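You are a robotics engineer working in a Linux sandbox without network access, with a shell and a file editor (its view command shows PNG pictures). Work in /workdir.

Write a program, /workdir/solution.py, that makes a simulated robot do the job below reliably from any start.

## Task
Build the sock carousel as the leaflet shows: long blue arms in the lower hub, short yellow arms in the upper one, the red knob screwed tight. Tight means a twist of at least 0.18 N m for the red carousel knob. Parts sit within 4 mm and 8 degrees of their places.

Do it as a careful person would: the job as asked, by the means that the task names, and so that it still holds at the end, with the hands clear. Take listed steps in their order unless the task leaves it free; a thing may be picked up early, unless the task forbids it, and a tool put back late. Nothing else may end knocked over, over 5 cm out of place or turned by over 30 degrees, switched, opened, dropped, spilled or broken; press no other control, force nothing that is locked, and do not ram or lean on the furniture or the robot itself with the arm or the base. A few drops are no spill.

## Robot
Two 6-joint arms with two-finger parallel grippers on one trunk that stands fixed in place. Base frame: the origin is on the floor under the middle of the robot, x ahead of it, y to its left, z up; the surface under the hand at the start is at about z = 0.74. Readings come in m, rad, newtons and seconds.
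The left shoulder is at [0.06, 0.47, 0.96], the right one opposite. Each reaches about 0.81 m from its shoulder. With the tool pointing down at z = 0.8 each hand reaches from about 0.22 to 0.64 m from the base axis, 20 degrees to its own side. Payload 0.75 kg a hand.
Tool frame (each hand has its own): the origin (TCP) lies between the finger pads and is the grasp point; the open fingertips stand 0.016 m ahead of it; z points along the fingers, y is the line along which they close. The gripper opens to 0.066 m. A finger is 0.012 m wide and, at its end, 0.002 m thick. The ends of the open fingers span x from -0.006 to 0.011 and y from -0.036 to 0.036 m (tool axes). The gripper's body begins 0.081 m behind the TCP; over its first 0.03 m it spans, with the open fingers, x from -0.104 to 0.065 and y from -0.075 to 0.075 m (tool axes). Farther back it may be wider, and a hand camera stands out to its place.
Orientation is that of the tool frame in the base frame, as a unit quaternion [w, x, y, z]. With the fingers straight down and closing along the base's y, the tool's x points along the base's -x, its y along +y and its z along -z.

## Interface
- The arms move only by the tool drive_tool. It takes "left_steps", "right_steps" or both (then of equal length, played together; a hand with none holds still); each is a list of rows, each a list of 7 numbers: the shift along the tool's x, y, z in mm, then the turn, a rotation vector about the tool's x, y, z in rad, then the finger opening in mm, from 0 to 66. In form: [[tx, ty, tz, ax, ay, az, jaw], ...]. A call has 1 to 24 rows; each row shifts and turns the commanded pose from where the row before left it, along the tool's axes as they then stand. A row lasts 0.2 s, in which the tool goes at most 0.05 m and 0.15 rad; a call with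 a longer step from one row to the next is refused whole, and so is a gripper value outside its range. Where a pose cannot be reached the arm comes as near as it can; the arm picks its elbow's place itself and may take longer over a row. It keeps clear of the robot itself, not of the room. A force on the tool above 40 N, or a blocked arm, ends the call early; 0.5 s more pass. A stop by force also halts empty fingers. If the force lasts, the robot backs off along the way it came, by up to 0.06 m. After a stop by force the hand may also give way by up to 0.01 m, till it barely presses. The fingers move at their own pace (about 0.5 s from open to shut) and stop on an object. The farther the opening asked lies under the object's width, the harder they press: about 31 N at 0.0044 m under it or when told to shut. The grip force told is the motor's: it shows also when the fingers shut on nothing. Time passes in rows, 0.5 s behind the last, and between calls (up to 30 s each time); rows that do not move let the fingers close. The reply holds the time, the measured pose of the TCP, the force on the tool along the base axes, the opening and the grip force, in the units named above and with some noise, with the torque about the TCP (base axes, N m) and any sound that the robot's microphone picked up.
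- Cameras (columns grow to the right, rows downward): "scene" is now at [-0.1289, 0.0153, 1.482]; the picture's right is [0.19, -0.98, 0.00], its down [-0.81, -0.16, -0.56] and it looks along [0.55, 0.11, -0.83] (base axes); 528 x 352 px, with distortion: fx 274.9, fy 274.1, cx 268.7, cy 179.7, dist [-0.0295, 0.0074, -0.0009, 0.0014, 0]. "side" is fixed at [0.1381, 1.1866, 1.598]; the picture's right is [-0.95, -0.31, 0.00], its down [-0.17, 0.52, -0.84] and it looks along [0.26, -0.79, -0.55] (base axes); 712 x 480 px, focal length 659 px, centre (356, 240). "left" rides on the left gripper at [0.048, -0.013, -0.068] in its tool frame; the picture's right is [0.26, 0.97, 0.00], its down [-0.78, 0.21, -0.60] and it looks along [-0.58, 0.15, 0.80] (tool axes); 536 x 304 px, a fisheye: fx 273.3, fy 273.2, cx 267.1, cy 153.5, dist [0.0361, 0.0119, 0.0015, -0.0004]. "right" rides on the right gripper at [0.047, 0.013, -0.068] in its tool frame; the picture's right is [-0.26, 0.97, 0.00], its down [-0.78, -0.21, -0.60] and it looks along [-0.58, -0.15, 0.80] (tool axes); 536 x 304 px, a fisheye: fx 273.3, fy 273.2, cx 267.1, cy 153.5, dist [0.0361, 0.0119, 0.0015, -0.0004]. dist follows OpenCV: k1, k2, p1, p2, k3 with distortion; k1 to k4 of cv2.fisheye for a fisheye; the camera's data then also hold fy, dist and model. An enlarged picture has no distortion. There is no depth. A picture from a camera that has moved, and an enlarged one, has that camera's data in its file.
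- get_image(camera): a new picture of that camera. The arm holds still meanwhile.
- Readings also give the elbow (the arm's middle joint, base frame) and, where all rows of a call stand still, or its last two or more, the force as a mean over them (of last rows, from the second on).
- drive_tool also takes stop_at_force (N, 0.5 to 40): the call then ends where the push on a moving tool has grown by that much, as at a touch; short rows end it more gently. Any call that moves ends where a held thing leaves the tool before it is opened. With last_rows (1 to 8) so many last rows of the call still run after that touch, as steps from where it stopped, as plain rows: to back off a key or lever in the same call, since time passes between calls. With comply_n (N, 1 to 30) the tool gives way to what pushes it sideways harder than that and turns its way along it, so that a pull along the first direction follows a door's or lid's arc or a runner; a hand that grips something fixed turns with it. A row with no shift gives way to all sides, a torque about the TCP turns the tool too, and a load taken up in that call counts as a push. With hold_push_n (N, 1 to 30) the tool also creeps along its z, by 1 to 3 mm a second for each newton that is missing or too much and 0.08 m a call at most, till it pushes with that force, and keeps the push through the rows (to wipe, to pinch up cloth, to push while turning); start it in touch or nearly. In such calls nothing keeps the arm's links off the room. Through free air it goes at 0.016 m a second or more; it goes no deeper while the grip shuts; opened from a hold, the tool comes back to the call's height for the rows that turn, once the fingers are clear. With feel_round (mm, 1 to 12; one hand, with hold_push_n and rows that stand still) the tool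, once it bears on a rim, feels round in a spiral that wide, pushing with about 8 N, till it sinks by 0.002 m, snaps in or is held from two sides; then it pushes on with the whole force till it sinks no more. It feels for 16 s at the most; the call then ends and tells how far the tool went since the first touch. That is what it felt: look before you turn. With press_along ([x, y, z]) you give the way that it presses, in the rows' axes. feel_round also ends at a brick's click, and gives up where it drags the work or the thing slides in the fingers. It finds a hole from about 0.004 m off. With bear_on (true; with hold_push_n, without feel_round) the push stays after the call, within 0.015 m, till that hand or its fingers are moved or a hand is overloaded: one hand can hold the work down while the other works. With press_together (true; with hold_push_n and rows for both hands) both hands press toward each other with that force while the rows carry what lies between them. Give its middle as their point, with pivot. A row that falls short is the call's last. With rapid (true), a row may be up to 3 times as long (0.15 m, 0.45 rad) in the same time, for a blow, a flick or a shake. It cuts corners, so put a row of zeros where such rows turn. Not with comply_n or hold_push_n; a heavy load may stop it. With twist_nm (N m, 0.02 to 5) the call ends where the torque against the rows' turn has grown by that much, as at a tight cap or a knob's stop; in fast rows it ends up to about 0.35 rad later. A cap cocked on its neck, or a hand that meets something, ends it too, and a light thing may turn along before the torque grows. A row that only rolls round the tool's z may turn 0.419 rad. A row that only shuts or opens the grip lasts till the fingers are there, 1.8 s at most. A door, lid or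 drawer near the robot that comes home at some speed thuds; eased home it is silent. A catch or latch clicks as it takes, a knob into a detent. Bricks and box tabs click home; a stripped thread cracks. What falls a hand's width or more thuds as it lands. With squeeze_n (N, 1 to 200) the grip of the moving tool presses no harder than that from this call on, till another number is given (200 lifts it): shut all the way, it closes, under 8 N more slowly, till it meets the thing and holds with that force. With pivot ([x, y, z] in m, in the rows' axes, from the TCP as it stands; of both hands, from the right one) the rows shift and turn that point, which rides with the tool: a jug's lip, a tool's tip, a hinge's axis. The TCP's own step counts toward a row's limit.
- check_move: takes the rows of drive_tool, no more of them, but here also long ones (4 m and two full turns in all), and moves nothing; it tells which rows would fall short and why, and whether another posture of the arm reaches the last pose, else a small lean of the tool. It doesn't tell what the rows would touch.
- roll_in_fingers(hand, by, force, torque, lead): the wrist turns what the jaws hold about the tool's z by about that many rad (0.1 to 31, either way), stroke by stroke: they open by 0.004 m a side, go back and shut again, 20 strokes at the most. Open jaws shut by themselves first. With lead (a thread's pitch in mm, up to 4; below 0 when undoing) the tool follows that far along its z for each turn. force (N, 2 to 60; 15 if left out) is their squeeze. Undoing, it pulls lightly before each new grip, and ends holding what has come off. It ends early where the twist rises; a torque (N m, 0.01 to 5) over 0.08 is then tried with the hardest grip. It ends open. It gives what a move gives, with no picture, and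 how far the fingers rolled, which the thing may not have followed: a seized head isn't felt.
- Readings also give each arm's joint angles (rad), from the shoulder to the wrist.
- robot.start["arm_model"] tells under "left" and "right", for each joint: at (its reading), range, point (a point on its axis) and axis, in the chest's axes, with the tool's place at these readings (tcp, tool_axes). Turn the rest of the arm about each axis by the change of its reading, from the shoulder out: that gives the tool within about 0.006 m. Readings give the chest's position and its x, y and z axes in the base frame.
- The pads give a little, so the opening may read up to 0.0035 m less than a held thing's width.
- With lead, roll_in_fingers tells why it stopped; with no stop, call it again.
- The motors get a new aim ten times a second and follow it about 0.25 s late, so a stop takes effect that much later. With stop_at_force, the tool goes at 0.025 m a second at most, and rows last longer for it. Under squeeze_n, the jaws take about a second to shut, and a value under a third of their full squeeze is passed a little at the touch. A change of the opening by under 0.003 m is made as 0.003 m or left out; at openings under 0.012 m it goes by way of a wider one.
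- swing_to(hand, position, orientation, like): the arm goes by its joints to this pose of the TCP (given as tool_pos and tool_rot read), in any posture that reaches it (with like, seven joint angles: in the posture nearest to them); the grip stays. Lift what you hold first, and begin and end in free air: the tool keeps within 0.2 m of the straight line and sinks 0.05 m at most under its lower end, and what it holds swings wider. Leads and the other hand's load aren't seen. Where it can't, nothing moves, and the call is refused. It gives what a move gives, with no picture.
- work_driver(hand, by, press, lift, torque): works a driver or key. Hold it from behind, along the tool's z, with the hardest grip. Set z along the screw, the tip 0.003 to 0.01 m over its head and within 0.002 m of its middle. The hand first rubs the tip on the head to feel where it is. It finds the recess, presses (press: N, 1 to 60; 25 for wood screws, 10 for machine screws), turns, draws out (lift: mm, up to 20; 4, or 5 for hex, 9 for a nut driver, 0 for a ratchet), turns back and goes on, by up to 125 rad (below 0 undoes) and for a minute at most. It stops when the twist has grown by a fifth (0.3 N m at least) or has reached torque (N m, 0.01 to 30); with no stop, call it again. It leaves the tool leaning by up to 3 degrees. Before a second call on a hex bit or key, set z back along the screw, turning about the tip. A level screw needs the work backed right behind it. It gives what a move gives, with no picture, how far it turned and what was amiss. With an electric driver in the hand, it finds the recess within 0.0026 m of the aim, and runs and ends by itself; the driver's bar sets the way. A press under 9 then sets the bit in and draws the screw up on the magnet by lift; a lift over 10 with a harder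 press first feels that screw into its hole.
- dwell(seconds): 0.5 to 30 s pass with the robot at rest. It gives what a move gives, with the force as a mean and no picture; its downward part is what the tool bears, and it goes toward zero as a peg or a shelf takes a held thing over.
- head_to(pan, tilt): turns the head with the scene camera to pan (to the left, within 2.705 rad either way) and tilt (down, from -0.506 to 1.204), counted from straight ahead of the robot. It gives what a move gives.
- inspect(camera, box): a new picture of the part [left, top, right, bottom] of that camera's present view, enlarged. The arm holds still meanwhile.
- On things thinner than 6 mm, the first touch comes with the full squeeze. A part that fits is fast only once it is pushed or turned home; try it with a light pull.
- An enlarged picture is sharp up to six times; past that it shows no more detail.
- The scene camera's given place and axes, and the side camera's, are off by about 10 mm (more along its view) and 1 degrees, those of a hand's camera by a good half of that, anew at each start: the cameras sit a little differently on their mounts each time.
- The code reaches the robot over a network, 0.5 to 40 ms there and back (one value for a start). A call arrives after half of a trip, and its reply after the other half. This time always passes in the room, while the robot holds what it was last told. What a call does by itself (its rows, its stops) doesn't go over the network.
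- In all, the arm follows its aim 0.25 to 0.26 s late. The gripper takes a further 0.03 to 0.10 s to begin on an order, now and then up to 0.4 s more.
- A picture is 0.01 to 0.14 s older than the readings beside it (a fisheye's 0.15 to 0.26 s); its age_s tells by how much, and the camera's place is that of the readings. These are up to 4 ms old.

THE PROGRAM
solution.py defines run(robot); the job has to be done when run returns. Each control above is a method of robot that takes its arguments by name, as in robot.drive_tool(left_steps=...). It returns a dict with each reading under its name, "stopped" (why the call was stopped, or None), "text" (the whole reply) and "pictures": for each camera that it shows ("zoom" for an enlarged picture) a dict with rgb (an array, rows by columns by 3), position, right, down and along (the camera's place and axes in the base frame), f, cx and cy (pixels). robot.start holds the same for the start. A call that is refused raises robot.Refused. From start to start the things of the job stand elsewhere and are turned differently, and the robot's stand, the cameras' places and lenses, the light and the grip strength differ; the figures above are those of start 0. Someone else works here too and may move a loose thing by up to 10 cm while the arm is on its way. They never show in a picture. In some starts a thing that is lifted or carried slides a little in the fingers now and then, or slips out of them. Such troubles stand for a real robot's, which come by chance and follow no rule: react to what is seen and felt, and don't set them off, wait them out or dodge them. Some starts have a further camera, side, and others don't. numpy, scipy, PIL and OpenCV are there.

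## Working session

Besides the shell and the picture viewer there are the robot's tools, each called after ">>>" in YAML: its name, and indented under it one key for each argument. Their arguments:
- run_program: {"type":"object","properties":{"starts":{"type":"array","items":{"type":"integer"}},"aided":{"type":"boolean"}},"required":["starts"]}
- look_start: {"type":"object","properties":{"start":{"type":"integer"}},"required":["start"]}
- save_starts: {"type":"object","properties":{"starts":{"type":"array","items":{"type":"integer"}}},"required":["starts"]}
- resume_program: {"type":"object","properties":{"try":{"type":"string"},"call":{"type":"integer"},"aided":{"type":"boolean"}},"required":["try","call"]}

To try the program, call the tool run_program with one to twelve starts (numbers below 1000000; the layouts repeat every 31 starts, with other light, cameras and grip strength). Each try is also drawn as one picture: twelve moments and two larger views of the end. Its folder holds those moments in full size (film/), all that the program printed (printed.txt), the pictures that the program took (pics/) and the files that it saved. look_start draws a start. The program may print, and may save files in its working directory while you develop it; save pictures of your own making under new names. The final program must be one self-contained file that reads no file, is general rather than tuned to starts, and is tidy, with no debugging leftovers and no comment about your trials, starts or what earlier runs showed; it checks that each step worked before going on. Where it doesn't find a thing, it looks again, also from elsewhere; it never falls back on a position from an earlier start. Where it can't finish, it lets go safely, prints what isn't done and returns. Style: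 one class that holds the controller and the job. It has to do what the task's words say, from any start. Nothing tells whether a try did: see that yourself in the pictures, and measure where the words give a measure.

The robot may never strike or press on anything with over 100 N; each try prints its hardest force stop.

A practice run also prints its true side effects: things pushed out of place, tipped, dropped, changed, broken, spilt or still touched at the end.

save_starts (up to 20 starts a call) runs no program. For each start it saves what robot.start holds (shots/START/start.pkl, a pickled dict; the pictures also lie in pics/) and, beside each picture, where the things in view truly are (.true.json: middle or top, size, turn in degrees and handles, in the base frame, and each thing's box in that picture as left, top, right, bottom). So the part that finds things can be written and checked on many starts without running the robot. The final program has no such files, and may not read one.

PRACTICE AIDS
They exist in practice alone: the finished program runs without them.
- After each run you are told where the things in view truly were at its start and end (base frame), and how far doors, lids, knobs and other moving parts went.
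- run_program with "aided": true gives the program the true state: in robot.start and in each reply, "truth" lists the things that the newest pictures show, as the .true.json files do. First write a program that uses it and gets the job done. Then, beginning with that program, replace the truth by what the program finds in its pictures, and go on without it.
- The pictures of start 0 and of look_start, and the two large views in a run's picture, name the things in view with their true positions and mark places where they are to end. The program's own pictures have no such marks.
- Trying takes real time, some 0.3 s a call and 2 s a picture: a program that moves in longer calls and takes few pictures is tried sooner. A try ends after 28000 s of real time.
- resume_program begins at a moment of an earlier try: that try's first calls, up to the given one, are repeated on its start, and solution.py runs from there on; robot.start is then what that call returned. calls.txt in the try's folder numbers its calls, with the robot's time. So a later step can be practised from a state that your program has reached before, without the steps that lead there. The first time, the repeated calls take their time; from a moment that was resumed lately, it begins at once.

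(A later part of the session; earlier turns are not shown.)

```bash
cd /workdir && cat src/40_motion.py src/50_looking.py src/55_calibrating.py
```

```text
class CarouselBuilder:
    """Finds the parts, calibrates both arms on them, and builds the carousel."""

    def __init__(self, robot):
        self.robot = robot
        self.hands = self.left, self.right = [self.new_hand(name) for name in ("left", "right")]
        self.things, self.boards, self.sightings, self.lost = [], [], [], []
        self.front, self.eye, self.foot = np.array([300.0, 0, TABLE]), None, None
        self.random, self.daring = np.random.default_rng(0), 0
        self.note(robot.start)

    def new_hand(self, name):
        start = self.robot.start
        hand = hand_from(start["arm_model"][name], np.array(start["chest position"]))
        hand.name, hand.side = name, np.sign(hand.shoulder[1])
        hand.mount = hand.nominal = inv(tool_reading(start, name)) @ camera_pose(start["pictures"][name])
        hand.offset, hand.band, hand.slack = np.zeros(6), np.zeros((2, 6)), np.zeros(6)
        hand.aim, hand.jaw, hand.held, hand.grip, hand.grasp, hand.span = None, 66.0, None, None, None, 0
        return hand

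    # ------------------------------------------------------------------------ moving

    def note(self, reply):
        """Takes over the readings of a reply."""
        self.reply, self.rested = reply, False
        for hand in self.hands:
            joints = hand.zero + hand.sign * np.degrees(reply[hand.name + "_joint angles"])[hand.moving]
            hand.read = joints + joint_step(hand, joints, gap(forward(hand, joints), tool_reading(reply, hand.name)), 2)
            hand.width = reply[hand.name + "_width"] * 1000
            self.update(hand)

    def check(self, reply):
        """Takes over the reply to a move, and raises if the move was cut short or a part slipped out."""
        self.note(reply)
        for hand in self.hands:
            if hand.held and hand.width < hand.span - 4:
                thing, hand.held = hand.held, None
                self.miss(thing, "slipped out of the fingers")
        if reply["stopped"] or " short" in reply["text"]:
            raise RuntimeError(reply["stopped"] or "a move fell short")

    def miss(self, thing, why):
        self.things.remove(thing)
        self.lost.append(thing)
        raise RuntimeError("the %s %s" % (thing.name, why))

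    def update(self, hand):
        hand.q = hand.read + hand.offset
        hand.pose = forward(hand, hand.q)
        if hand.held:
            hand.held.pose = hand.pose @ hand.grip

    def rest(self):
        if not self.rested:
            self.check(self.robot.dwell(seconds=0.5))
            self.rested = True

    def lead(self, hand, q, way):
        """The command that brings the joints to q against sag and friction when they move the given ways."""
        low, high = friction_band(hand, q) + hand.band
        return q - hand.offset + (low + high) / 2 + way * (high - low) / 2

    def learn(self, hand, moved):
        """Learns the friction from where the joints that moved freely came to rest."""
        for joint in np.flatnonzero(np.abs(moved) > 0.05):
            way = np.sign(moved[joint])
            miss = np.clip((hand.aim - self.lead(hand, hand.q, way))[joint], -0.4, 0.4)
            hand.band[:, joint] += miss * np.array([0.3, 0.15])[::-int(way)]

    def swing(self, hand, q):
        """One move along a straight line in joint space."""
        way = np.clip((q - hand.q) / 0.3, -1, 1)
        aim = np.clip(self.lead(hand, q, way), hand.low, hand.high)
        pose, like = forward(hand, aim), np.zeros(7)
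        like[hand.moving] = np.radians((aim - hand.zero) * hand.sign)
        self.check(self.robot.swing_to(
            hand=hand.name, position=(pose[:3, 3] / 1000).tolist(), like=like.tolist(),
            orientation=np.roll(Rotation.from_matrix(pose[:3, :3]).as_quat(), 1).tolist()))
        hand.aim, hand.slack = aim, way * self.play(hand)

    def drive(self, hand, aims):
        """Plays commanded joint angles as rows."""
        rows, pose = [], forward(hand, hand.aim)
        for aim in aims:
            first, goal = pose, forward(hand, aim)
            step = gap(first, goal)
            count = int(max(norm(step[:3]) / 45, norm(step[3:]) / 0.14)) + 1
            for k in range(1, count + 1):
                following = between(first, goal, k / count)
                rows.append([*gap(pose, following).tolist(), float(hand.jaw)])
                pose = following
        for k in range(0, len(rows), 24):
            self.check(self.robot.drive_tool(**{hand.name + "_steps": rows[k:k + 24]}))
        hand.aim = aims[-1]

    def follow(self, hand, path, free=True):
        """Moves through joint angles, a row for each."""
        before = hand.q
        ways = np.clip(np.diff([before, *path], axis=0) * len(path) / 0.2, -1, 1)
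        self.drive(hand, [self.lead(hand, q, way) for q, way in zip([before, *path], [ways[0], *ways])])
        hand.slack = ways[-1] * self.play(hand)
        if free:
            self.learn(hand, (hand.q - before) * (ways[-1] == np.sign(hand.q - before)))

    def play(self, hand):
        """Half the width of the band in which each joint sticks."""
        low, high = friction_band(hand, hand.q) + hand.band
        return np.maximum(high - low, 0.1) / 2

    def shift(self, hand, vector, pitch=4.0):
        """Shifts the command without turning it, which the arm follows more finely than a turn."""
        command, before = forward(hand, hand.aim), hand.q
        options = postures(hand, at(*vector) @ command)
        if not options:
            raise RuntimeError("a shift is out of reach")
        count = min(int(norm(vector) / pitch) + 1, 24)
        row = [*(command[:3, :3].T @ vector / count).tolist(), 0, 0, 0, float(hand.jaw)]
        self.check(self.robot.drive_tool(**{hand.name + "_steps": [row] * count}))
        aim = min(options, key=lambda option: np.abs(option - hand.aim).max())
        moved, play = hand.q - before, self.play(hand)
        hand.slack = np.clip(hand.slack + aim - hand.aim - moved, -play, play)
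        along = (np.abs(moved) > 0.08) & (moved * (aim - hand.aim) > 0)
        hand.slack[along], hand.aim = (np.sign(moved) * play)[along], aim

    def creep(self, hand, point, target, pitch=4.0):
        """Shifts the command so that a point of the tool's frame gets to a target, taking up the joints' play."""
        motion, play = jacobian(hand, hand.q), self.play(hand)
        effect = hand.pose[:3, :3] @ (adjoint(at(*point)) @ motion)[:3]
        rates = np.transpose([joint_step(hand, hand.q, np.r_[axis, 0, 0, 0]) for axis in hand.pose[:3, :3]])
        vector = error = target - carry(hand.pose, point)
        for _ in range(80):
            taken = hand.slack + rates @ vector
            vector = vector + 0.4 * (error - effect @ (taken - np.clip(taken, -play, play)))
        self.shift(hand, vector, pitch)
        return target - carry(hand.pose, point)

    def line(self, hand, q, goal, pitch):
        """Joint angles along the straight line from a posture to a tool pose, or None."""
        first, path = forward(hand, q), []
        step = gap(first, goal)
        count = int(max(norm(step[:3]), norm(step[3:]) * 150) / pitch) + 1
        for k in range(1, count + 1):
            options = postures(hand, between(first, goal, k / count))
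            q, last = min(options, key=lambda option: np.abs(option - q).max(), default=q + 360), q
            if np.abs(q - last).max() > 4 + pitch or (q < hand.low + 1).any() or (q > hand.high - 1).any():
                return None
            path.append(q)
        return path

    def glide(self, hand, goal, pitch=12, free=True):
        """Moves the tool straight to a pose, a pitch in mm for each row."""
        path = self.line(hand, hand.q, goal, pitch)
        if path is None:
            raise RuntimeError("a straight move is out of reach")
        self.follow(hand, path, free)

    def set_jaw(self, hand, opening, squeeze=200):
        hand.jaw = opening
        self.note(self.robot.drive_tool(**{hand.name + "_steps": [[0, 0, 0, 0, 0, 0, float(opening)]] * 2},
                                        squeeze_n=squeeze))

    # ------------------------------------------------------------------------ keeping clear

    def obstacles(self, hand, but=(), other=None):
        """Points on all that a hand could meet, with the other hand in a posture or where it is."""
        clouds = [carry(thing.pose, thing.shape.points) for thing in self.things + self.boards
                  if thing is not hand.held and thing not in but]
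        return np.vstack([*clouds, LEAFLET_ROOM + self.front, self.arm_points(self.other(hand), other)])

    def arm_points(self, hand, q=None):
        _, elbow, _, tool = links(hand, hand.q if q is None else q)
        return np.vstack([carry(tool, hand_points(opening(hand))), carry(elbow, FOREARM_POINTS)])

    def other(self, hand):
        return self.right if hand is self.left else self.left

    def floor(self, points):
        """The height of the table, a board or the robot's stand under points."""
        level = np.where(points[:, 0] < STAND_FRONT, STAND_TOP, TABLE)
        for board in self.boards:
            over = (np.abs(carry(inv(board.pose), points)[:, :2]) < board.shape.half).all(1)
            level[over] = TABLE + BOARD_TOP
        return level

    def clearance(self, hand, q, cloud, jaw, load=None, limit=60.0):
        """The least room that the arm, its hand and what it carries have in a posture."""
        _, elbow, wrist, tool = links(hand, q)
        bodies = hand_bodies(jaw, load)
        room = room_round(bodies, carry(inv(tool), cloud), limit)
        corners = np.vstack([carry(tool @ pose, piece.corners) - pad * UP for pose, piece, pad in bodies]
                            + [wrist[:3, 3] - WRIST_RADIUS * UP])
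        along = carry(inv(elbow), cloud)
        along[:, 2] -= np.clip(along[:, 2], 0, hand.fore)
        return min(room, (corners[:, 2] - self.floor(corners)).min(), norm(along, axis=1).min() - WRIST_RADIUS)

    def room(self, hand, q, cloud):
        """The clearance of a hand as it is, with what it holds."""
        return self.clearance(hand, q, cloud, opening(hand), hand.held and Record(shape=hand.held.shape, grip=hand.grip))

    def passable(self, hand, a, b, cloud, margin):
        """Whether the line in joint space keeps a margin, which may be less near its ends."""
        poses = [forward(hand, a + (b - a) * share) for share in np.linspace(0, 1, 5)]
        length = sum(norm(gap(p, q) * (1, 1, 1, 130, 130, 130)) for p, q in zip(poses, poses[1:])) + 1
        first, last, done = self.room(hand, a, cloud), self.room(hand, b, cloud), 8
        while done < length:
            spare = self.room(hand, a + (b - a) * done / length, cloud) - min(
                margin, first - 3 + 0.15 * done, last - 3 + 0.15 * (length - done))
            if spare < 0:
                return False
            done += 10 + spare
        return last > 0

    def shifted(self, hand, q, shifts):
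        """The postures next to one in which the tool is shifted, as far as there are any."""
        found = []
        for shift in shifts:
            options = postures(hand, at(*shift) @ forward(hand, q))
            options = [option for option in options if (option > hand.low + 3).all() and (option < hand.high - 3).all()]
            found += sorted(options, key=lambda option: np.abs(option - q).max())[:1]
        return found

    def ways_out(self, hand, q, cloud):
        """Postures above and behind one, and beside it where there is most room."""
        pose = forward(hand, q)
        home = unit((hand.shoulder - pose[:3, 3]) * (1, 1, 0))
        shifts = [rise * UP + back * home for rise, back in ((60, 0), (130, 30), (60, 90), (220, 90))]
        found = self.shifted(hand, q, [*shifts, 10 * UP - 70 * pose[:3, 2]])
        if self.room(hand, q, cloud) < 25:
            aside = max(self.shifted(hand, q, ring(40, 15, 12)), default=q, key=lambda via: self.room(hand, (q + via) / 2, cloud))
            found += [aside, *self.shifted(hand, aside, shifts[1:])]
        return found

    def route(self, hand, goal, margin=25):
        """Postures through which the hand gets to a goal in free air, or None."""
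        cloud = self.obstacles(hand)
        if self.passable(hand, hand.q, goal, cloud, margin):
            return [goal]
        park = self.park_posture(hand)
        vias = [via for q in (hand.q, goal, (hand.q + goal) / 2) for via in self.ways_out(hand, q, cloud)]
        vias += [park, np.r_[park[:5], hand.q[5]], np.r_[park[:5], goal[5]]]
        nodes = [hand.q, goal, *(via for via in vias if self.room(hand, via, cloud) > margin)]
        pace = np.array([1, 1, 1, 0.5, 0.5, 0.3])
        costs = np.array([[np.abs((a - b) * pace).max() + 15 for b in nodes] for a in nodes])
        costs[0, 1], checked = np.inf, set()
        while True:
            lengths, previous = dijkstra(costs, indices=0, return_predecessors=True)
            if np.isinf(lengths[1]):
                return None
            way = [1]
            while way[0]:
                way.insert(0, previous[way[0]])
            for i, j in zip(way, way[1:]):
                if (i, j) not in checked and not self.passable(hand, nodes[i], nodes[j], cloud, margin):
                    costs[i, j] = np.inf
                    break
                checked.add((i, j))
            else:
                return [nodes[i] for i in way[1:]]

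    def travel(self, hand, goal, polite=True):
        """Goes to a posture through free air; the other hand makes way if it has to and is empty."""
        other = self.other(hand)
        polite = polite and not other.held and np.abs(other.q - self.park_posture(other)).max() > 5
        crowded = polite and self.room(hand, goal, self.arm_points(other)) < 24
        way = None if crowded else self.route(hand, goal)
        if way is None and polite:
            self.park(other)
        way = way or self.route(hand, goal) or self.route(hand, goal, 10)
        if way is None:
            raise RuntimeError("no free way for the %s hand" % hand.name)
        for goal in way:
            self.leg(hand, goal)

    def leg(self, hand, goal):
        """Follows a line in joint space, in halves where the robot would not take it in one swing."""
        places = np.array([forward(hand, q)[:3, 3] for q in np.linspace(hand.q, goal, 9)])
        bulge = norm(places - np.linspace(places[0], places[-1], 9), axis=1).max()
        if bulge < 130 and places[:, 2].min() > min(places[0, 2], places[-1, 2]) - 30:
            try:
                return self.swing(hand, goal)
            except self.robot.Refused:
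                if np.abs(goal - hand.q).max() < 15:
                    raise
        self.leg(hand, (hand.q + goal) / 2)
        self.leg(hand, goal)

    def park_posture(self, hand):
        return inverse(hand, at(300, hand.shoulder[1] + 60 * hand.side, 1030) @ rz(15 * hand.side) @ ry(170))

    def park(self, hand):
        if np.abs(hand.q - self.park_posture(hand)).max() > 3:
            self.travel(hand, self.park_posture(hand), False)

    # ------------------------------------------------------------------------ looking

    def screens(self, *hands):
        """The robot's hands and forearms, which hide things from the cameras."""
        found = []
        for hand in hands or self.hands:
            found += [(pose, piece, None) for pose, piece in zip(finger_poses(hand.pose, hand.width), FINGERS)]
            found += [(hand.pose, piece, None) for piece in HAND_BODY[:3]]
            found.append((links(hand, hand.q)[1], FOREARM, None))
        return found

    def enlarged(self, camera, spots, most):
        lens = self.robot.start["pictures"][camera]
        boxes = boxes_over(spots * lens["f"] + (lens["cx"], lens["cy"]), np.array(lens["rgb"].shape[1::-1]), most,
                           1.5 if camera == "scene" else 1)
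        self.rest()
        return stitched([self.robot.inspect(camera=camera, box=box)["pictures"]["zoom"] for box in boxes])

    def snap(self, hand, points, margin=12, most=300):
        """An enlarged picture from a hand's camera that holds the points."""
        self.rest()
        pose = hand.pose @ hand.mount
        local = (carry(inv(pose), points)[:, None] + ring(margin, 0, 8)).reshape(-1, 3)
        aside = norm(local[:, :2], axis=1, keepdims=True)
        spots = local[:, :2] / aside * np.minimum(np.arctan2(aside, local[:, 2:]), 0.9)
        shot = shot_from(self.enlarged(hand.name, spots, most), pose)
        shot.hand, shot.read, shot.screens, shot.points = hand, hand.read, self.screens(), points
        return shot

    def overview(self, points, margin=15):
        """An enlarged picture from the scene camera that holds the points."""
        local = (carry(inv(self.eye), points)[:, None] + ring(margin, 0, 8)).reshape(-1, 3)
        shot = shot_from(self.enlarged("scene", local[:, :2] / local[:, 2:], 85), self.eye)
        shot.screens, shot.doubt = self.screens(), (1.0, 0.05)
        return shot

    def viewpoint(self, hand, points, span, bearing, rise, roll=None, extra=np.zeros((0, 3)), screens=(), unlike=()):
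        """A free posture from which the hand's camera sees points from about a bearing and an elevation."""
        cloud, target = np.vstack([self.obstacles(hand), extra]), (points.min(0) + points.max(0)) / 2
        sight, options = unit(hand.mount[:3, :3] @ (0, -0.17, 1)), []
        held = swing_onto(sight, UP) @ at(*-hand.mount[:3, 3])
        for turn, tilt, far in itertools.product(range(-80, 81, 20), (0, -12, 12, -25), (1, 1.3)):
            view = at(*target) @ rz(bearing + turn) @ ry(-90 - min(rise + tilt, 90)) @ at(z=-span * far)
            cost = abs(turn) * np.cos(np.radians(rise)) + abs(tilt) + 40 * (far - 1)
            cost += sum(4 * max(55 - angle(view[:3, 2], target - shot.pose[:3, 3]), 0) for shot in unlike)
            for spin in range(-180, 180, 24):
                q = inverse(hand, view @ rz(spin) @ held, 8)
                if q is not None:
                    effort = np.abs(q - hand.q).max() / 6 if roll is None else abs(q[5] - roll)
                    options.append((cost + effort + abs(q[3]) / 6, q))
        best, least = None, np.inf
        for cost, q in sorted(options, key=lambda option: option[0]):
            if cost > least:
                break
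            cost += 150 * self.hidden(hand, q, points, screens)
            if cost < least and self.room(hand, q, cloud) > 25:
                best, least = q, cost
        return best

    def hidden(self, hand, q, points, screens=()):
        """The share of points that a hand's camera would not see from a posture."""
        tool = forward(hand, q)
        camera = tool @ hand.mount
        fingers = [(pose, piece, None) for pose, piece in zip(finger_poses(tool, hand.jaw - 4), FINGERS)]
        local = carry(inv(camera), points)
        return (covered(camera[:3, 3], points, [*fingers, *screens]) | (np.abs(local[:, 1]) > 0.55 * local[:, 2])).mean()

    def look(self, hand, points, span, bearing, rise, margin=12, most=300, **options):
        """Takes a hand's camera to see points; gives its picture, or None where it cannot get to."""
        q = self.viewpoint(hand, points, span, bearing, rise, **options)
        if q is None:
            return None
        self.travel(hand, q)
        return self.snap(hand, points, margin, most)

    def locate(self, thing, shot, span, turns=(0,), doubt=(8, 6)):
        """Searches a thing within a span of where it is expected, and fits it to a picture."""
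        thing.pose = best_move(thing, [shot], grid(span, 2.5), turns)
        fit([thing], [spread(*doubt, placed(thing.pose, 0))], [Record(**vars(shot))], (20, 14, 10, 6, 4, 3, 2))
        return thing.match

    # ------------------------------------------------------------------------ calibrating

    def camera(self, hand, read):
        return forward(hand, read + hand.offset) @ hand.mount

    def record(self, thing, shot):
        """Keeps where one picture shows a thing, as seen from the camera."""
        seen = Record(shape=thing.shape, pose=thing.pose)
        still = Record(**{**vars(shot), "doubt": (0.01, 0.001)})
        covariance = fit([seen], [spread(10, 10)], [still], (3, 2))
        if seen.match > 0.6:
            covariance += spread(0.2, 0.1, inv(shot.pose) @ seen.pose)
            self.sightings.append(Record(hand=shot.hand, read=shot.read, relative=inv(still.pose) @ seen.pose,
                                         weight=inv(np.linalg.cholesky(covariance)), place=thing.place))

    def calibrate(self):
        """Finds the joint offsets and camera mounts with which all sightings of each thing agree."""
        places = list({id(sighting.place): sighting.place for sighting in self.sightings}.values())
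        first = {id(body): 12 * k for k, body in enumerate(self.hands)}
        first.update({id(place): 24 + 6 * k for k, place in enumerate(places)})
        doubts = [np.diag([0.6, 0.6, 0.6, 2, 2, 2]) ** 2, spread(7, 0.6)] * 2 + [spread(100, 30)] * len(places)
        stiffness = 1 / np.diag(block_diag(*doubts))
        for tolerance in 1e5, 1e3, 100, 30, 30:
            normal, pull = np.diag(stiffness), np.zeros(len(stiffness))
            pull[:24] = stiffness[:24] * np.concatenate([np.r_[-hand.offset, gap(hand.mount, hand.nominal)]
                                                         for hand in self.hands])
            for place in places:
                if place.flat:
                    index = first[id(place)] + np.array([2, 3, 4])
                    weights = np.array([2, 0.002, 0.002]) ** -2.0
                    normal[index, index] += weights
                    pull[index] += weights * (TABLE - place.pose[2, 3], -place.pose[2, 1], place.pose[2, 0])
            for sighting in self.sightings:
                hand, relative = sighting.hand, sighting.relative
                miss = sighting.weight @ gap(self.camera(hand, sighting.read) @ relative, sighting.place.pose)
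                slopes = sighting.weight @ np.c_[adjoint(hand.mount @ relative) @ jacobian(hand, sighting.read + hand.offset),
                                                 adjoint(relative), -np.eye(6)]
                index = np.r_[first[id(hand)] + np.arange(12), first[id(sighting.place)] + np.arange(6)]
                sighting.miss, trust = norm(miss), 1 / (1 + miss @ miss / tolerance)
                normal[np.ix_(index, index)] += trust * slopes.T @ slopes
                pull[index] += trust * slopes.T @ miss
            steps = np.linalg.solve(normal, pull).reshape(-1, 6)
            for hand, offset, mount in zip(self.hands, steps[0:4:2], steps[1:4:2]):
                hand.offset, hand.mount = hand.offset + offset, nudge(hand.mount, mount)
                self.update(hand)
            for place, step in zip(places, steps[4:]):
                place.pose = nudge(place.pose, step)

    def calibrate_on(self, hand, hub):
        """Looks at a hub from all round, and calibrates the hand after each look."""
        home = heading(hand.shoulder - hub.pose[:3, 3])
        hub.place, turns, misses = Record(pose=hub.pose, flat=False), range(0, 72, 9), 0
        for turn, rise, roll in (0, 70, 0), (0, 80, -110), (50, 45, 0), (0, 35, 0), (-50, 45, 0), (0, 80, 110):
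            shot = self.look(hand, carry(hub.pose, hub.shape.key), 130, home + turn, rise, 15 + 3 * len(turns), roll=roll)
            seen = Record(shape=hub.shape, pose=hub.pose, place=hub.place)
            if shot and self.locate(seen, shot, 40, turns) > 0.7:
                if len(turns) > 1:
                    hub.place.pose, turns = seen.pose, (0,)
                self.record(seen, shot)
                self.calibrate()
                hub.pose = hub.place.pose
            elif shot:
                misses += 1
                if misses > 1:
                    raise RuntimeError("the %s is no longer in its place" % hub.name)
```

```bash
cd /workdir && cat src/60_finding.py src/70_handling.py
```

```text
    # ------------------------------------------------------------------------ finding

    def seat_on_floor(self, thing, eye):
        """Slides a thing along the line of sight till it rests on the table, a board or a rack."""
        for _ in range(2):
            points = carry(thing.pose, thing.shape.points)
            drop = (points[:, 2] - self.floor(points)).min()
            if thing.shape.kind == "arm" and thing.pose[2, 2] > 0.9 and any(self.on_rack(thing, board) for board in self.boards):
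                drop = thing.pose[2, 3] - TABLE - RAIL_TOP
            ray = points.mean(0) - eye
            thing.pose = at(*-ray * drop / ray[2]) @ thing.pose

    def on_rack(self, arm, board):
        x, y, _ = carry(inv(board.pose) @ arm.pose, [(0, 0, 0), (arm.shape.end, 0, 0)]).T
        return x.min() < 21 and x.max() > 63 and abs(y.mean()) < 100

    def search(self, name, shots, region):
        """The pose in which a thing that is not yet known fits the pictures best."""
        model, known = SHAPES[name], screens_of(self.things + self.boards)
        masks, found = [unexplained(shot, self.things) for shot in shots], []
        views = [Record(**{**vars(shot), "screens": shot.screens + known}) for shot in shots]
        shifts = np.vstack([grid(9, 3) + (0, 0, z) for z in ((-4, 0, 4) if len(shots) > 1 else (0,))])
        doubts = [spread((8, 8, 2), (0.2, 0.2, 3))] if model.kind in ("board", "foot") else [spread(5, 0.7), spread(5, 8)]
        groups = [slice(None)] + [slice(k, k + 1) for k in range(len(shots)) if len(shots) > 1]
        for group, sign in itertools.product(groups, signs(model)):
            for blob in blobs(shots[group], masks[group], sign, region, sign.count):
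                trials = [Record(name=name, shape=model, pose=blob @ pose, fitted=False, task=None, arms={})
                          for pose in sign.poses]
                for trial in trials:
                    if len(shots[group]) == 1 and model.kind != "board":
                        self.seat_on_floor(trial, shots[group][0].pose[:3, 3])
                    scores = slide(trial, views, shifts, 2.5)
                    trial.pose, trial.score = at(*shifts[scores.argmax()]) @ trial.pose, scores.max()
                for trial, doubt in itertools.product(sorted(trials, key=lambda trial: -trial.score)[:4], doubts):
                    found.append(Record(**vars(trial)))
                    found[-1].merit = merit(found[-1], doubt, views, masks)
                best = max(found, key=lambda trial: trial.merit)
                if best.match > 0.7:
                    return right_way_round(best, views, masks)
        return right_way_round(best, views, masks)

    def area(self, side):
        """Where on the table the things of a side (1 is left, 0 the middle) may be."""
        x, y = PLAN[..., 0] - self.front[0], PLAN[..., 1] - self.front[1]
        return (x > 0) & (x < np.where(np.abs(y) < 290, 400, 440)) & (np.abs(y - 290 * side) < (290 if side else 200))

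    def first_look(self):
        """Finds everything roughly with the scene camera."""
        self.things, self.boards, self.sightings = [], [], []
        self.note(self.robot.head_to(pan=self.daring * self.random.normal() / 200, tilt=0.87))
        self.rest()
        self.eye = camera_pose(self.robot.get_image(camera="scene")["pictures"]["scene"])
        shot = self.overview(TABLE_VIEW)
        self.boards = [self.search(hand.name + " board", [shot], self.area(hand.side)) for hand in self.hands]
        self.find_table_edge(shot)
        self.foot = self.search("foot", [shot], self.area(0))
        self.things = [self.foot]
        for hand in self.hands:
            for name in PARTS[hand.name]:
                self.things.append(self.search(name, [shot], self.area(hand.side)))
        return shot

    def find_table_edge(self, shot):
        middle = np.mean([board.pose[:3, 3] for board in self.boards], 0)
        view = plan_view([shot], [unexplained(shot, [])], "white", TABLE)
        profile = np.median(view[:, np.abs(PLAN[0, :, 1] - middle[1]) < 420], 1)
        rises = np.flatnonzero((profile[3:] - profile[:-3] > 0.07) & (PLAN[3:, 0, 0] < middle[0] - 165))
        self.front = np.array([PLAN[rises[-1] + 1, 0, 0] if len(rises) else middle[0] - 190, middle[1], TABLE])

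    def calibrate_all(self, shot):
        """Calibrates both hands on the hubs and the foot, then the scene camera on the same things."""
        foot, marks = self.foot, [self.foot, self.thing("blue hub"), self.thing("yellow hub")]
        rough, key = [mark.pose[:3, 3] for mark in marks], self.foot.shape.key
        foot.place = Record(pose=foot.pose, flat=True)
        for hand, hub in zip(self.hands, marks[1:]):
            self.calibrate_on(hand, hub)
            for points, span, rise in (key[key[:, 2] < 60], 230, 50), (key[key[:, 2] > 150], 150, 30):
                view = self.look(hand, carry(foot.pose, points), span, heading(hand.shoulder - foot.pose[:3, 3]), rise, 30)
                if view and self.locate(foot, view, 35, doubt=(8, 0.5)) > 0.5:
                    self.record(foot, view)
            self.calibrate()
            foot.pose = foot.place.pose
            self.park(hand)
        for mark in marks:
            mark.pose = mark.place.pose
        shot.pose, shot.doubt = at(*np.mean([mark.pose[:3, 3] for mark in marks] - np.array(rough), 0)) @ shot.pose, (15, 1.5)
        fit(marks, [spread(0.3, 0.1)] * 3, [shot], (20, 14, 10, 6, 4, 3, 2))
        if min(mark.match for mark in marks) < 0.5 - self.daring / 50:
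            raise RuntimeError("the hands' cameras and the scene camera disagree")
        self.eye = shot.pose
        self.find_table_edge(shot)

    def thing(self, name):
        return next(thing for thing in self.things if thing.name == name)

    def loose(self, hand):
        return [thing for thing in self.things if thing.name in PARTS[hand.name] and not thing.fitted]

    def survey(self, hand):
        """Finds the board and the loose parts of a hand's side in pictures from three places."""
        board, loose = self.boards[self.hands.index(hand)], self.loose(hand)
        points = np.vstack([carry(board.pose, board.shape.solids[0].corners)]
                           + [carry(thing.pose, thing.shape.key[:6]) for thing in loose if thing.match > 0.6])
        shots = [self.overview(points, 60)]
        shots += [self.look(hand, points, 300, bearing * hand.side, rise, 40, 170) for bearing, rise in ((180, 85), (90, 50))]
        self.interpret(hand, [shot for shot in shots if shot])
        return shots

    def interpret(self, hand, shots):
        board, loose = self.boards[self.hands.index(hand)], self.loose(hand)
        self.things = [thing for thing in self.things if thing not in loose]
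        self.boards.remove(board)
        board = self.search(board.name, shots, self.area(hand.side))
        self.boards.insert(self.hands.index(hand), board)
        shots[0].doubt, flat = (5, 0.1), spread(5, (0.5, 0.5, 3))
        fit([board], [flat], shots, (10, 7, 5, 3, 2))
        shots[0].doubt = (1, 0.05)
        for thing in loose:
            self.things.append(self.search(thing.name, shots, self.area(hand.side)))
        good = [thing for thing in self.loose(hand) if thing.match > 0.5]
        fit([board, *good], [flat] + [spread(3, 3)] * len(good), shots, (5, 3, 2, 2))

    def examine(self, thing):
        """Finds a loose part afresh in two close pictures; False if it is no longer there."""
        middle, points = carry(thing.pose, thing.shape.middle), carry(thing.pose, thing.shape.key)
        hand = min(self.hands, key=lambda hand: norm(hand.shoulder - middle))
        home, span = heading(hand.shoulder - middle), 110 + 1.2 * thing.shape.radius
        side = home + wrap(heading(thing.pose[:3, 0]) + 90 - home, 180) if thing.shape.kind == "arm" else home
        screens = screens_of([other for other in self.things + self.boards if other is not thing])
        if hand.jaw < 66:
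            self.set_jaw(hand, 66)
        shots = [self.look(hand, points, span, bearing + self.daring * self.random.normal(), rise, 25, screens=screens)
                 for bearing, rise in ((side, 42), (home, 88))]
        shots = [shot for shot in shots if shot]
        self.things.remove(thing)
        found = self.search(thing.name, shots, norm(PLAN[..., :2] - middle[:2], axis=2) < 30) if shots else None
        self.things.append(thing)
        thing.match = found.match if found else 0
        if thing.match > 0.55:
            thing.pose = found.pose
        return thing.match > 0.55

    def views_of_table(self):
        """Sets of pictures that together show the whole table, with the region that each is good for."""
        yield [self.overview(TABLE_VIEW)], self.area(1) | self.area(0) | self.area(-1)
        for hand, y in (self.left, 330), (self.right, -330), (self.left, 110), (self.right, -110):
            middle = self.front + (170, y, 0)
            points = block((-150, 150), (-130, 130), (0,)) + middle
            shots = [self.look(hand, points, 300, bearing * hand.side, rise, 40, 170) for bearing, rise in ((180, 85), (90, 50))]
            self.park(hand)
            if any(shots):
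                yield list(filter(None, shots)), (np.abs(PLAN - middle)[..., :2] < 190).all(-1) & (PLAN[..., 0] > self.front[0])

    def find_again(self, thing):
        """Looks for a lost part: in the place it was being fitted to, then all over the table."""
        if not (thing.task and self.confirm(thing)):
            for hand in self.hands:
                self.park(hand)
            for shots, region in self.views_of_table():
                found = self.search(thing.name, shots, region)
                if found.match > 0.5:
                    thing.pose = found.pose
                    self.things.append(thing)
                    there = self.examine(thing)
                    self.things.remove(thing)
                    if there:
                        break
            else:
                raise RuntimeError("the %s is nowhere to be seen" % thing.name)
        self.lost.remove(thing)
        self.things.append(thing)

    # ------------------------------------------------------------------------ taking and leaving

    def fine(self, hand, pose):
        """The posture for a tool pose if it is one in which the arm can be guided finely."""
        q = inverse(hand, pose, 6)
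        return q if q is not None and abs(q[4]) > 14 and q[2] > 24 else None

    def sweep(self, hand, q, goal, cloud, jaw):
        """The least room along a straight move, and the posture at its end."""
        path = self.line(hand, q, goal, 10)
        if path is None:
            return -np.inf, q
        return min(self.clearance(hand, step, cloud, jaw, None, 8) for step in path), path[-1]

    def reach_for(self, hand, thing, grasp, cloud):
        """How to get to a grasp and lift the thing: the room there is, the opening and the posture before it."""
        tool = thing.pose @ grasp.tool
        q = inverse(hand, tool, 6)
        if q is None or self.line(hand, q, at(z=45) @ tool, 15) is None:
            return None
        own = carry(thing.pose, thing.shape.points)
        both = np.vstack([cloud, own])
        for jaw in sorted({min(66, grasp.width + spare) for spare in (20, 13)}, reverse=True):
            room = self.clearance(hand, q, cloud, jaw, None, 8)
            if room < 0.3 or self.clearance(hand, q, own, jaw, None, 8) < 0.5:
                continue
            for back in at(z=42) @ tool, tool @ at(z=-50), at(z=35) @ tool @ at(z=-30), tool @ at(z=-75):
                way, above = self.sweep(hand, q, back, both, jaw)
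                if way > 0.5 and self.clearance(hand, above, both, jaw, None, 8) > 6:
                    return Record(grasp=grasp, room=room, jaw=jaw, above=above, q=q)
        return None

    def choose_grasp(self, hand, thing, later):
        """The best way to take a thing, given what each grasp will cost later; None if there is none."""
        cloud, options = self.obstacles(hand, [thing], None if self.other(hand).held else self.park_posture(self.other(hand))), []
        for grasp in grasps(thing.shape):
            q = inverse(hand, thing.pose @ grasp.tool, 6)
            if q is not None and self.clearance(hand, q, cloud[:1], grasp.width, None, 8) > 0.3:
                options.append((later(hand, grasp) + strain(q) / 2 + self.daring * self.random.random(), grasp))
        best, least = None, np.inf
        for cost, grasp in sorted(options, key=lambda option: option[0]):
            if cost >= least:
                break
            plan = self.reach_for(hand, thing, grasp, cloud)
            if plan and cost + 60 / plan.room < least + 7.5:
                best, least = plan, cost + 60 / plan.room - 7.5
                best.cost = least
        return best

    def approach(self, hand, tool, via):
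        """Brings the empty hand from a place before a pose to it; gives how far it stays off."""
        tip = np.array([0.0, 0, 10])
        back = unit(via - tool[:3, 3])
        self.glide(hand, at(*back * 22) @ tool)
        for rest in 17, 8, 0:
            miss = self.creep(hand, tip, carry(tool, tip) + back * rest)
            if norm(miss) > 1.5:
                miss = self.creep(hand, tip, carry(tool, tip) + back * (rest - 1))
            if norm(miss) > 5:
                break
        return norm(carry(tool, tip) - carry(hand.pose, tip))

    def glance(self, hand, thing):
        """Looks whether a thing is still where the hand is about to take it, and refines its pose."""
        shot = self.snap(hand, carry(thing.pose, thing.shape.key))
        shot.screens += screens_of([other for other in self.things + self.boards if other is not thing])
        shot.doubt, seen = (0.2, 0.05), Record(shape=thing.shape, pose=thing.pose)
        if self.locate(seen, shot, 8, doubt=((2, 2, 0.03), (0.03, 0.03, 1))) > 0.5 and norm((seen.pose - thing.pose)[:3, 3]) < 7:
            self.set_pose(thing, seen.pose)
        elif seen.score < -8 and self.daring < 10:
            raise RuntimeError("the %s is no longer in its place" % thing.name)

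    def set_pose(self, thing, pose):
        thing.pose = pose
        for hand in self.hands:
            if hand.held is thing:
                hand.grip = inv(hand.pose) @ pose

    def take(self, hand, thing, plan, squeeze=200):
        """Closes the hand on a thing."""
        self.set_jaw(hand, max(plan.jaw, 40))
        self.travel(hand, plan.above)
        self.glance(hand, thing)
        hand.jaw = plan.jaw
        tool = thing.pose @ plan.grasp.tool
        if self.approach(hand, tool, tool[:3, 3] + (forward(hand, plan.above) - forward(hand, plan.q))[:3, 3]) < 4:
            self.set_jaw(hand, 0, squeeze)
            if abs(hand.width - plan.grasp.width + 1.2) < 3:
                hand.held, hand.grip = thing, gripped(inv(hand.pose) @ thing.pose, plan.grasp, thing.shape)
                hand.span, hand.grasp = hand.width, plan.grasp
                return
            self.set_jaw(hand, plan.jaw)
        self.glide(hand, forward(hand, plan.above))
        raise RuntimeError("the %s was missed" % thing.name)

    def pivots(self, hand):
        """The poses that a held thing takes if it turns between the pads, and the doubt that the pads leave."""
        grip = gripped(hand.grip, hand.grasp, hand.held.shape)
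        pads = at(2, 0, 8)
        poses = [hand.pose @ pads @ ry(turn) @ inv(pads) @ grip for turn in (0, -3, 3, -6, 6, -10, 10, -15, 15, -21, 21)]
        return poses, spread((2, 0.03, 2), (0.1, 3, 0.1), inv(pads) @ grip)

    def measure_grip(self, hand):
        """Looks how a round part lies in the fingers; an arm shows too little of itself for that."""
        held = hand.held
        if held.shape.kind != "arm":
            shot = self.snap(hand, carry(held.pose, held.shape.key))
            shot.doubt, seen = (0.05, 0.02), Record(shape=held.shape, pose=held.pose)
            fit([seen], [spread(2, 2)], [shot], (24, 18, 12, 8, 5, 3, 2))
            if seen.match > 0.5:
                self.set_pose(held, seen.pose)

    def relax(self, hand):
        """Takes the strain out of an arm whose hand is held by something."""
        self.shift(hand, forward(hand, self.lead(hand, hand.q, 0))[:3, 3] - forward(hand, hand.aim)[:3, 3])

    def let_go(self, hand, spare=11):
        """Opens the hand and takes it away."""
        hand.held = None
        self.set_jaw(hand, min(66, hand.width + spare))
        self.withdraw(hand)

    def withdraw(self, hand):
        """Takes the open hand away from a thing by the way that has most room."""
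        cloud, tool = self.obstacles(hand), hand.pose
        level = unit(tool[:3, 2] * (1, 1, 0))
        goals = [tool @ at(z=-50), at(z=45) @ tool, at(z=25) @ tool @ at(z=-35), at(*(15 * UP - 50 * level)) @ tool,
                 tool @ at(z=-25), at(z=25) @ tool]
        ways = [self.sweep(hand, hand.q, goal, cloud, hand.jaw) for goal in goals]
        rooms = [min(room, 5) + self.clearance(hand, end, cloud, 0, None, 15) / 5 - 0.1 * k for k, (room, end) in enumerate(ways)]
        self.glide(hand, goals[int(np.argmax(rooms))])

    def free_spots(self, hand, thing):
        """Poses in which a thing would rest freely on the table or a board, the best first."""
        spots = block(self.front[0] + np.arange(50, 330, 20), np.arange(-540, 541, 20), (0,))
        reach = norm((spots - hand.shoulder)[:, :2], axis=1)
        merits = (np.minimum(norm((spots - self.foot.pose[:3, 3])[:, :2], axis=1), 280) / 2
                  + np.minimum(spots[:, 0] - self.front[0], 110) / 2 - np.abs(reach - 400) / 4)
        spots, merits = spots[reach < 600], merits[reach < 600]
        taken = self.obstacles(hand, other=self.park_posture(self.other(hand)))
        tree, found = cKDTree(taken[(taken[:, 2] > TABLE + BOARD_TOP + 7) & (taken[:, 2] < TABLE + 250), :2]), []
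        for roll, bearing in itertools.product((0, 90, -90, 180), range(0, 360, 30)):
            rest = rz(bearing) @ rx(roll) @ at(*-thing.shape.middle)
            if (rest @ inv(hand.grip))[2, 2] < 0.05:
                points = (spots[:, None] + carry(rest, thing.shape.key[::3]) * (1.1, 1.1, 1)).reshape(-1, 3)
                room = tree.query(points[:, :2], distance_upper_bound=45)[0].reshape(len(spots), -1).min(1)
                levels = (self.floor(points) + 100 * (points[:, 0] < self.front[0] + 25)).reshape(len(spots), -1)
                rest = at(z=-carry(rest, thing.shape.corners)[:, 2].min()) @ rest
                found += [(merits[k] + min(room[k], 45) - 200 * (roll != 0), at(*spots[k, :2], levels[k, 0]) @ rest)
                          for k in np.flatnonzero((room > 10) & (np.ptp(levels, axis=1) == 0))]
        return [pose for _, pose in sorted(found, key=lambda option: -option[0])]

    def put_down(self, hand):
        """Sets what a hand holds on a free spot."""
        thing, cloud = hand.held, self.obstacles(hand, other=self.park_posture(self.other(hand)))
        for pose in self.free_spots(hand, thing)[::1 + self.daring // 5]:
            q = self.fine(hand, pose @ inv(hand.grip))
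            if q is not None and strain(q) < 20 + self.daring and self.clearance(hand, q, cloud, hand.width, None, 8) > 0.5:
                room, above = self.sweep(hand, q, at(z=50) @ forward(hand, q), cloud, min(66, hand.width + 11))
                if room > 2:
                    self.travel(hand, above)
                    self.glide(hand, at(z=12) @ forward(hand, q))
                    self.sink(hand, thing.shape.middle, [5, 4, 3, 3], False)
                    self.relax(hand)
                    return self.let_go(hand)
        raise RuntimeError("no place to put the %s down" % thing.name)

    # ------------------------------------------------------------------------ fetching

    def takeovers(self, grip, width, wanted):
        """Those of the wanted grasps, with their costs, that leave room for a hand which holds the thing."""
        points = carry(inv(grip), hand_points(width + 11))
        return ((cost, grasp) for cost, grasp in wanted
                if room_round(hand_bodies(min(66, grasp.width + 20)), carry(inv(grasp.tool), points), 12) > 10)

    def wanted(self, hand, model, later):
        """The grasps that suit what a hand is to do later, the best first."""
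        costs = [(later(hand, grasp), grasp) for grasp in grasps(model)]
        return sorted((option for option in costs if option[0] < np.inf), key=lambda option: option[0])

    def plan_fetch(self, thing, later):
        """Which hand takes a thing and how, and whether it has to hand it over; None if there is no way."""
        hands = sorted(self.hands, key=lambda hand: norm(hand.shoulder - carry(thing.pose, thing.shape.middle)))
        for hand in hands:
            plan = self.choose_grasp(hand, thing, later)
            if plan:
                return Record(**vars(plan), hand=hand, last=hand, final=plan.grasp)
        for hand in hands:
            wanted, found = self.wanted(self.other(hand), thing.shape, later), {}

            def passing(_, grasp):
                key = grasp.style if thing.shape.kind == "arm" else id(grasp)
                if key not in found:
                    found[key] = next(self.takeovers(inv(grasp.tool), grasp.width, wanted[:120]), (np.inf, None))
                grasp.final = found[key][1]
                return 40 + found[key][0] + abs(grasp.lean) / 5

            plan = self.choose_grasp(hand, thing, passing)
            if plan:
                return Record(**vars(plan), hand=hand, last=self.other(hand), final=plan.grasp.final)
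        return None

    def fetch(self, thing, later):
        """Picks a loose part up; gives the hand that then holds it in a way that suits what comes later."""
        if not self.examine(thing):
            self.miss(thing, "is not where it was")
        plan = self.plan_fetch(thing, later)
        if plan is None:
            raise RuntimeError("the %s cannot be taken" % thing.name)
        self.take(plan.hand, thing, plan)
        self.glide(plan.hand, at(z=45) @ plan.hand.pose, free=False)
        self.measure_grip(plan.hand)
        if plan.last is not plan.hand:
            self.hand_over(plan.hand, plan.last, later)
        return plan.last

    def meeting(self, giver, taker, later):
        """The posture in which a hand best offers its part to the other one."""
        thing, options = giver.held, []
        wanted = list(itertools.islice(self.takeovers(giver.grip, giver.width, self.wanted(taker, thing.shape, later)), 10))
        places = block(self.front[0] + np.array([70, 140]), (-150, -60, 60, 170), (930, 1040))
        for place, bearing, lean, roll in itertools.product(places, (-15, 20, 55, 90), (35, 65, 95), range(0, 360, 30)):
            tool = at(*place) @ rz(-bearing * giver.side) @ ry(180 - lean) @ rz(roll)
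            q = inverse(giver, tool, 10)
            for cost, grasp in wanted if q is not None else ():
                other = self.fine(taker, tool @ giver.grip @ grasp.tool)
                if other is not None:
                    options.append((cost + strain(other) + strain(q) / 2 + place[2] / 20, q, grasp))
        own = self.obstacles(giver, other=self.park_posture(taker))
        for _, q, grasp in sorted(options, key=lambda option: option[0]):
            if self.room(giver, q, own) > 30:
                offered = Record(shape=thing.shape, pose=forward(giver, q) @ giver.grip)
                plan = self.reach_for(taker, offered, grasp, self.obstacles(taker, [thing], q))
                if plan and plan.room > 7.5:
                    return q
        raise RuntimeError("the %s cannot be handed over" % thing.name)

    def hand_over(self, giver, taker, later):
        thing = giver.held
        self.travel(giver, self.meeting(giver, taker, later))
        self.measure_grip(giver)
        shot = self.look(taker, carry(thing.pose, thing.shape.key), 190, heading(taker.shoulder - thing.pose[:3, 3]), 25, 20,
                         screens=self.screens(giver))
        seen = Record(shape=thing.shape, pose=thing.pose)
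        if shot:
            poses, doubt = self.pivots(giver)
            believed, shot.doubt = shot.pose, (2, 0.1)
            register([seen], [[pose] for pose in poses], [shot])
            fit([seen], [doubt], [shot], (10, 7, 5, 3, 2))
            if seen.match > 0.5:
                self.set_pose(thing, believed @ inv(shot.pose) @ seen.pose)
        plan = self.choose_grasp(taker, thing, later)
        if plan is None:
            raise RuntimeError("the %s cannot be taken over" % thing.name)
        self.take(taker, thing, plan)
        self.let_go(giver, 16)
        self.measure_grip(taker)
        self.park(giver)
```

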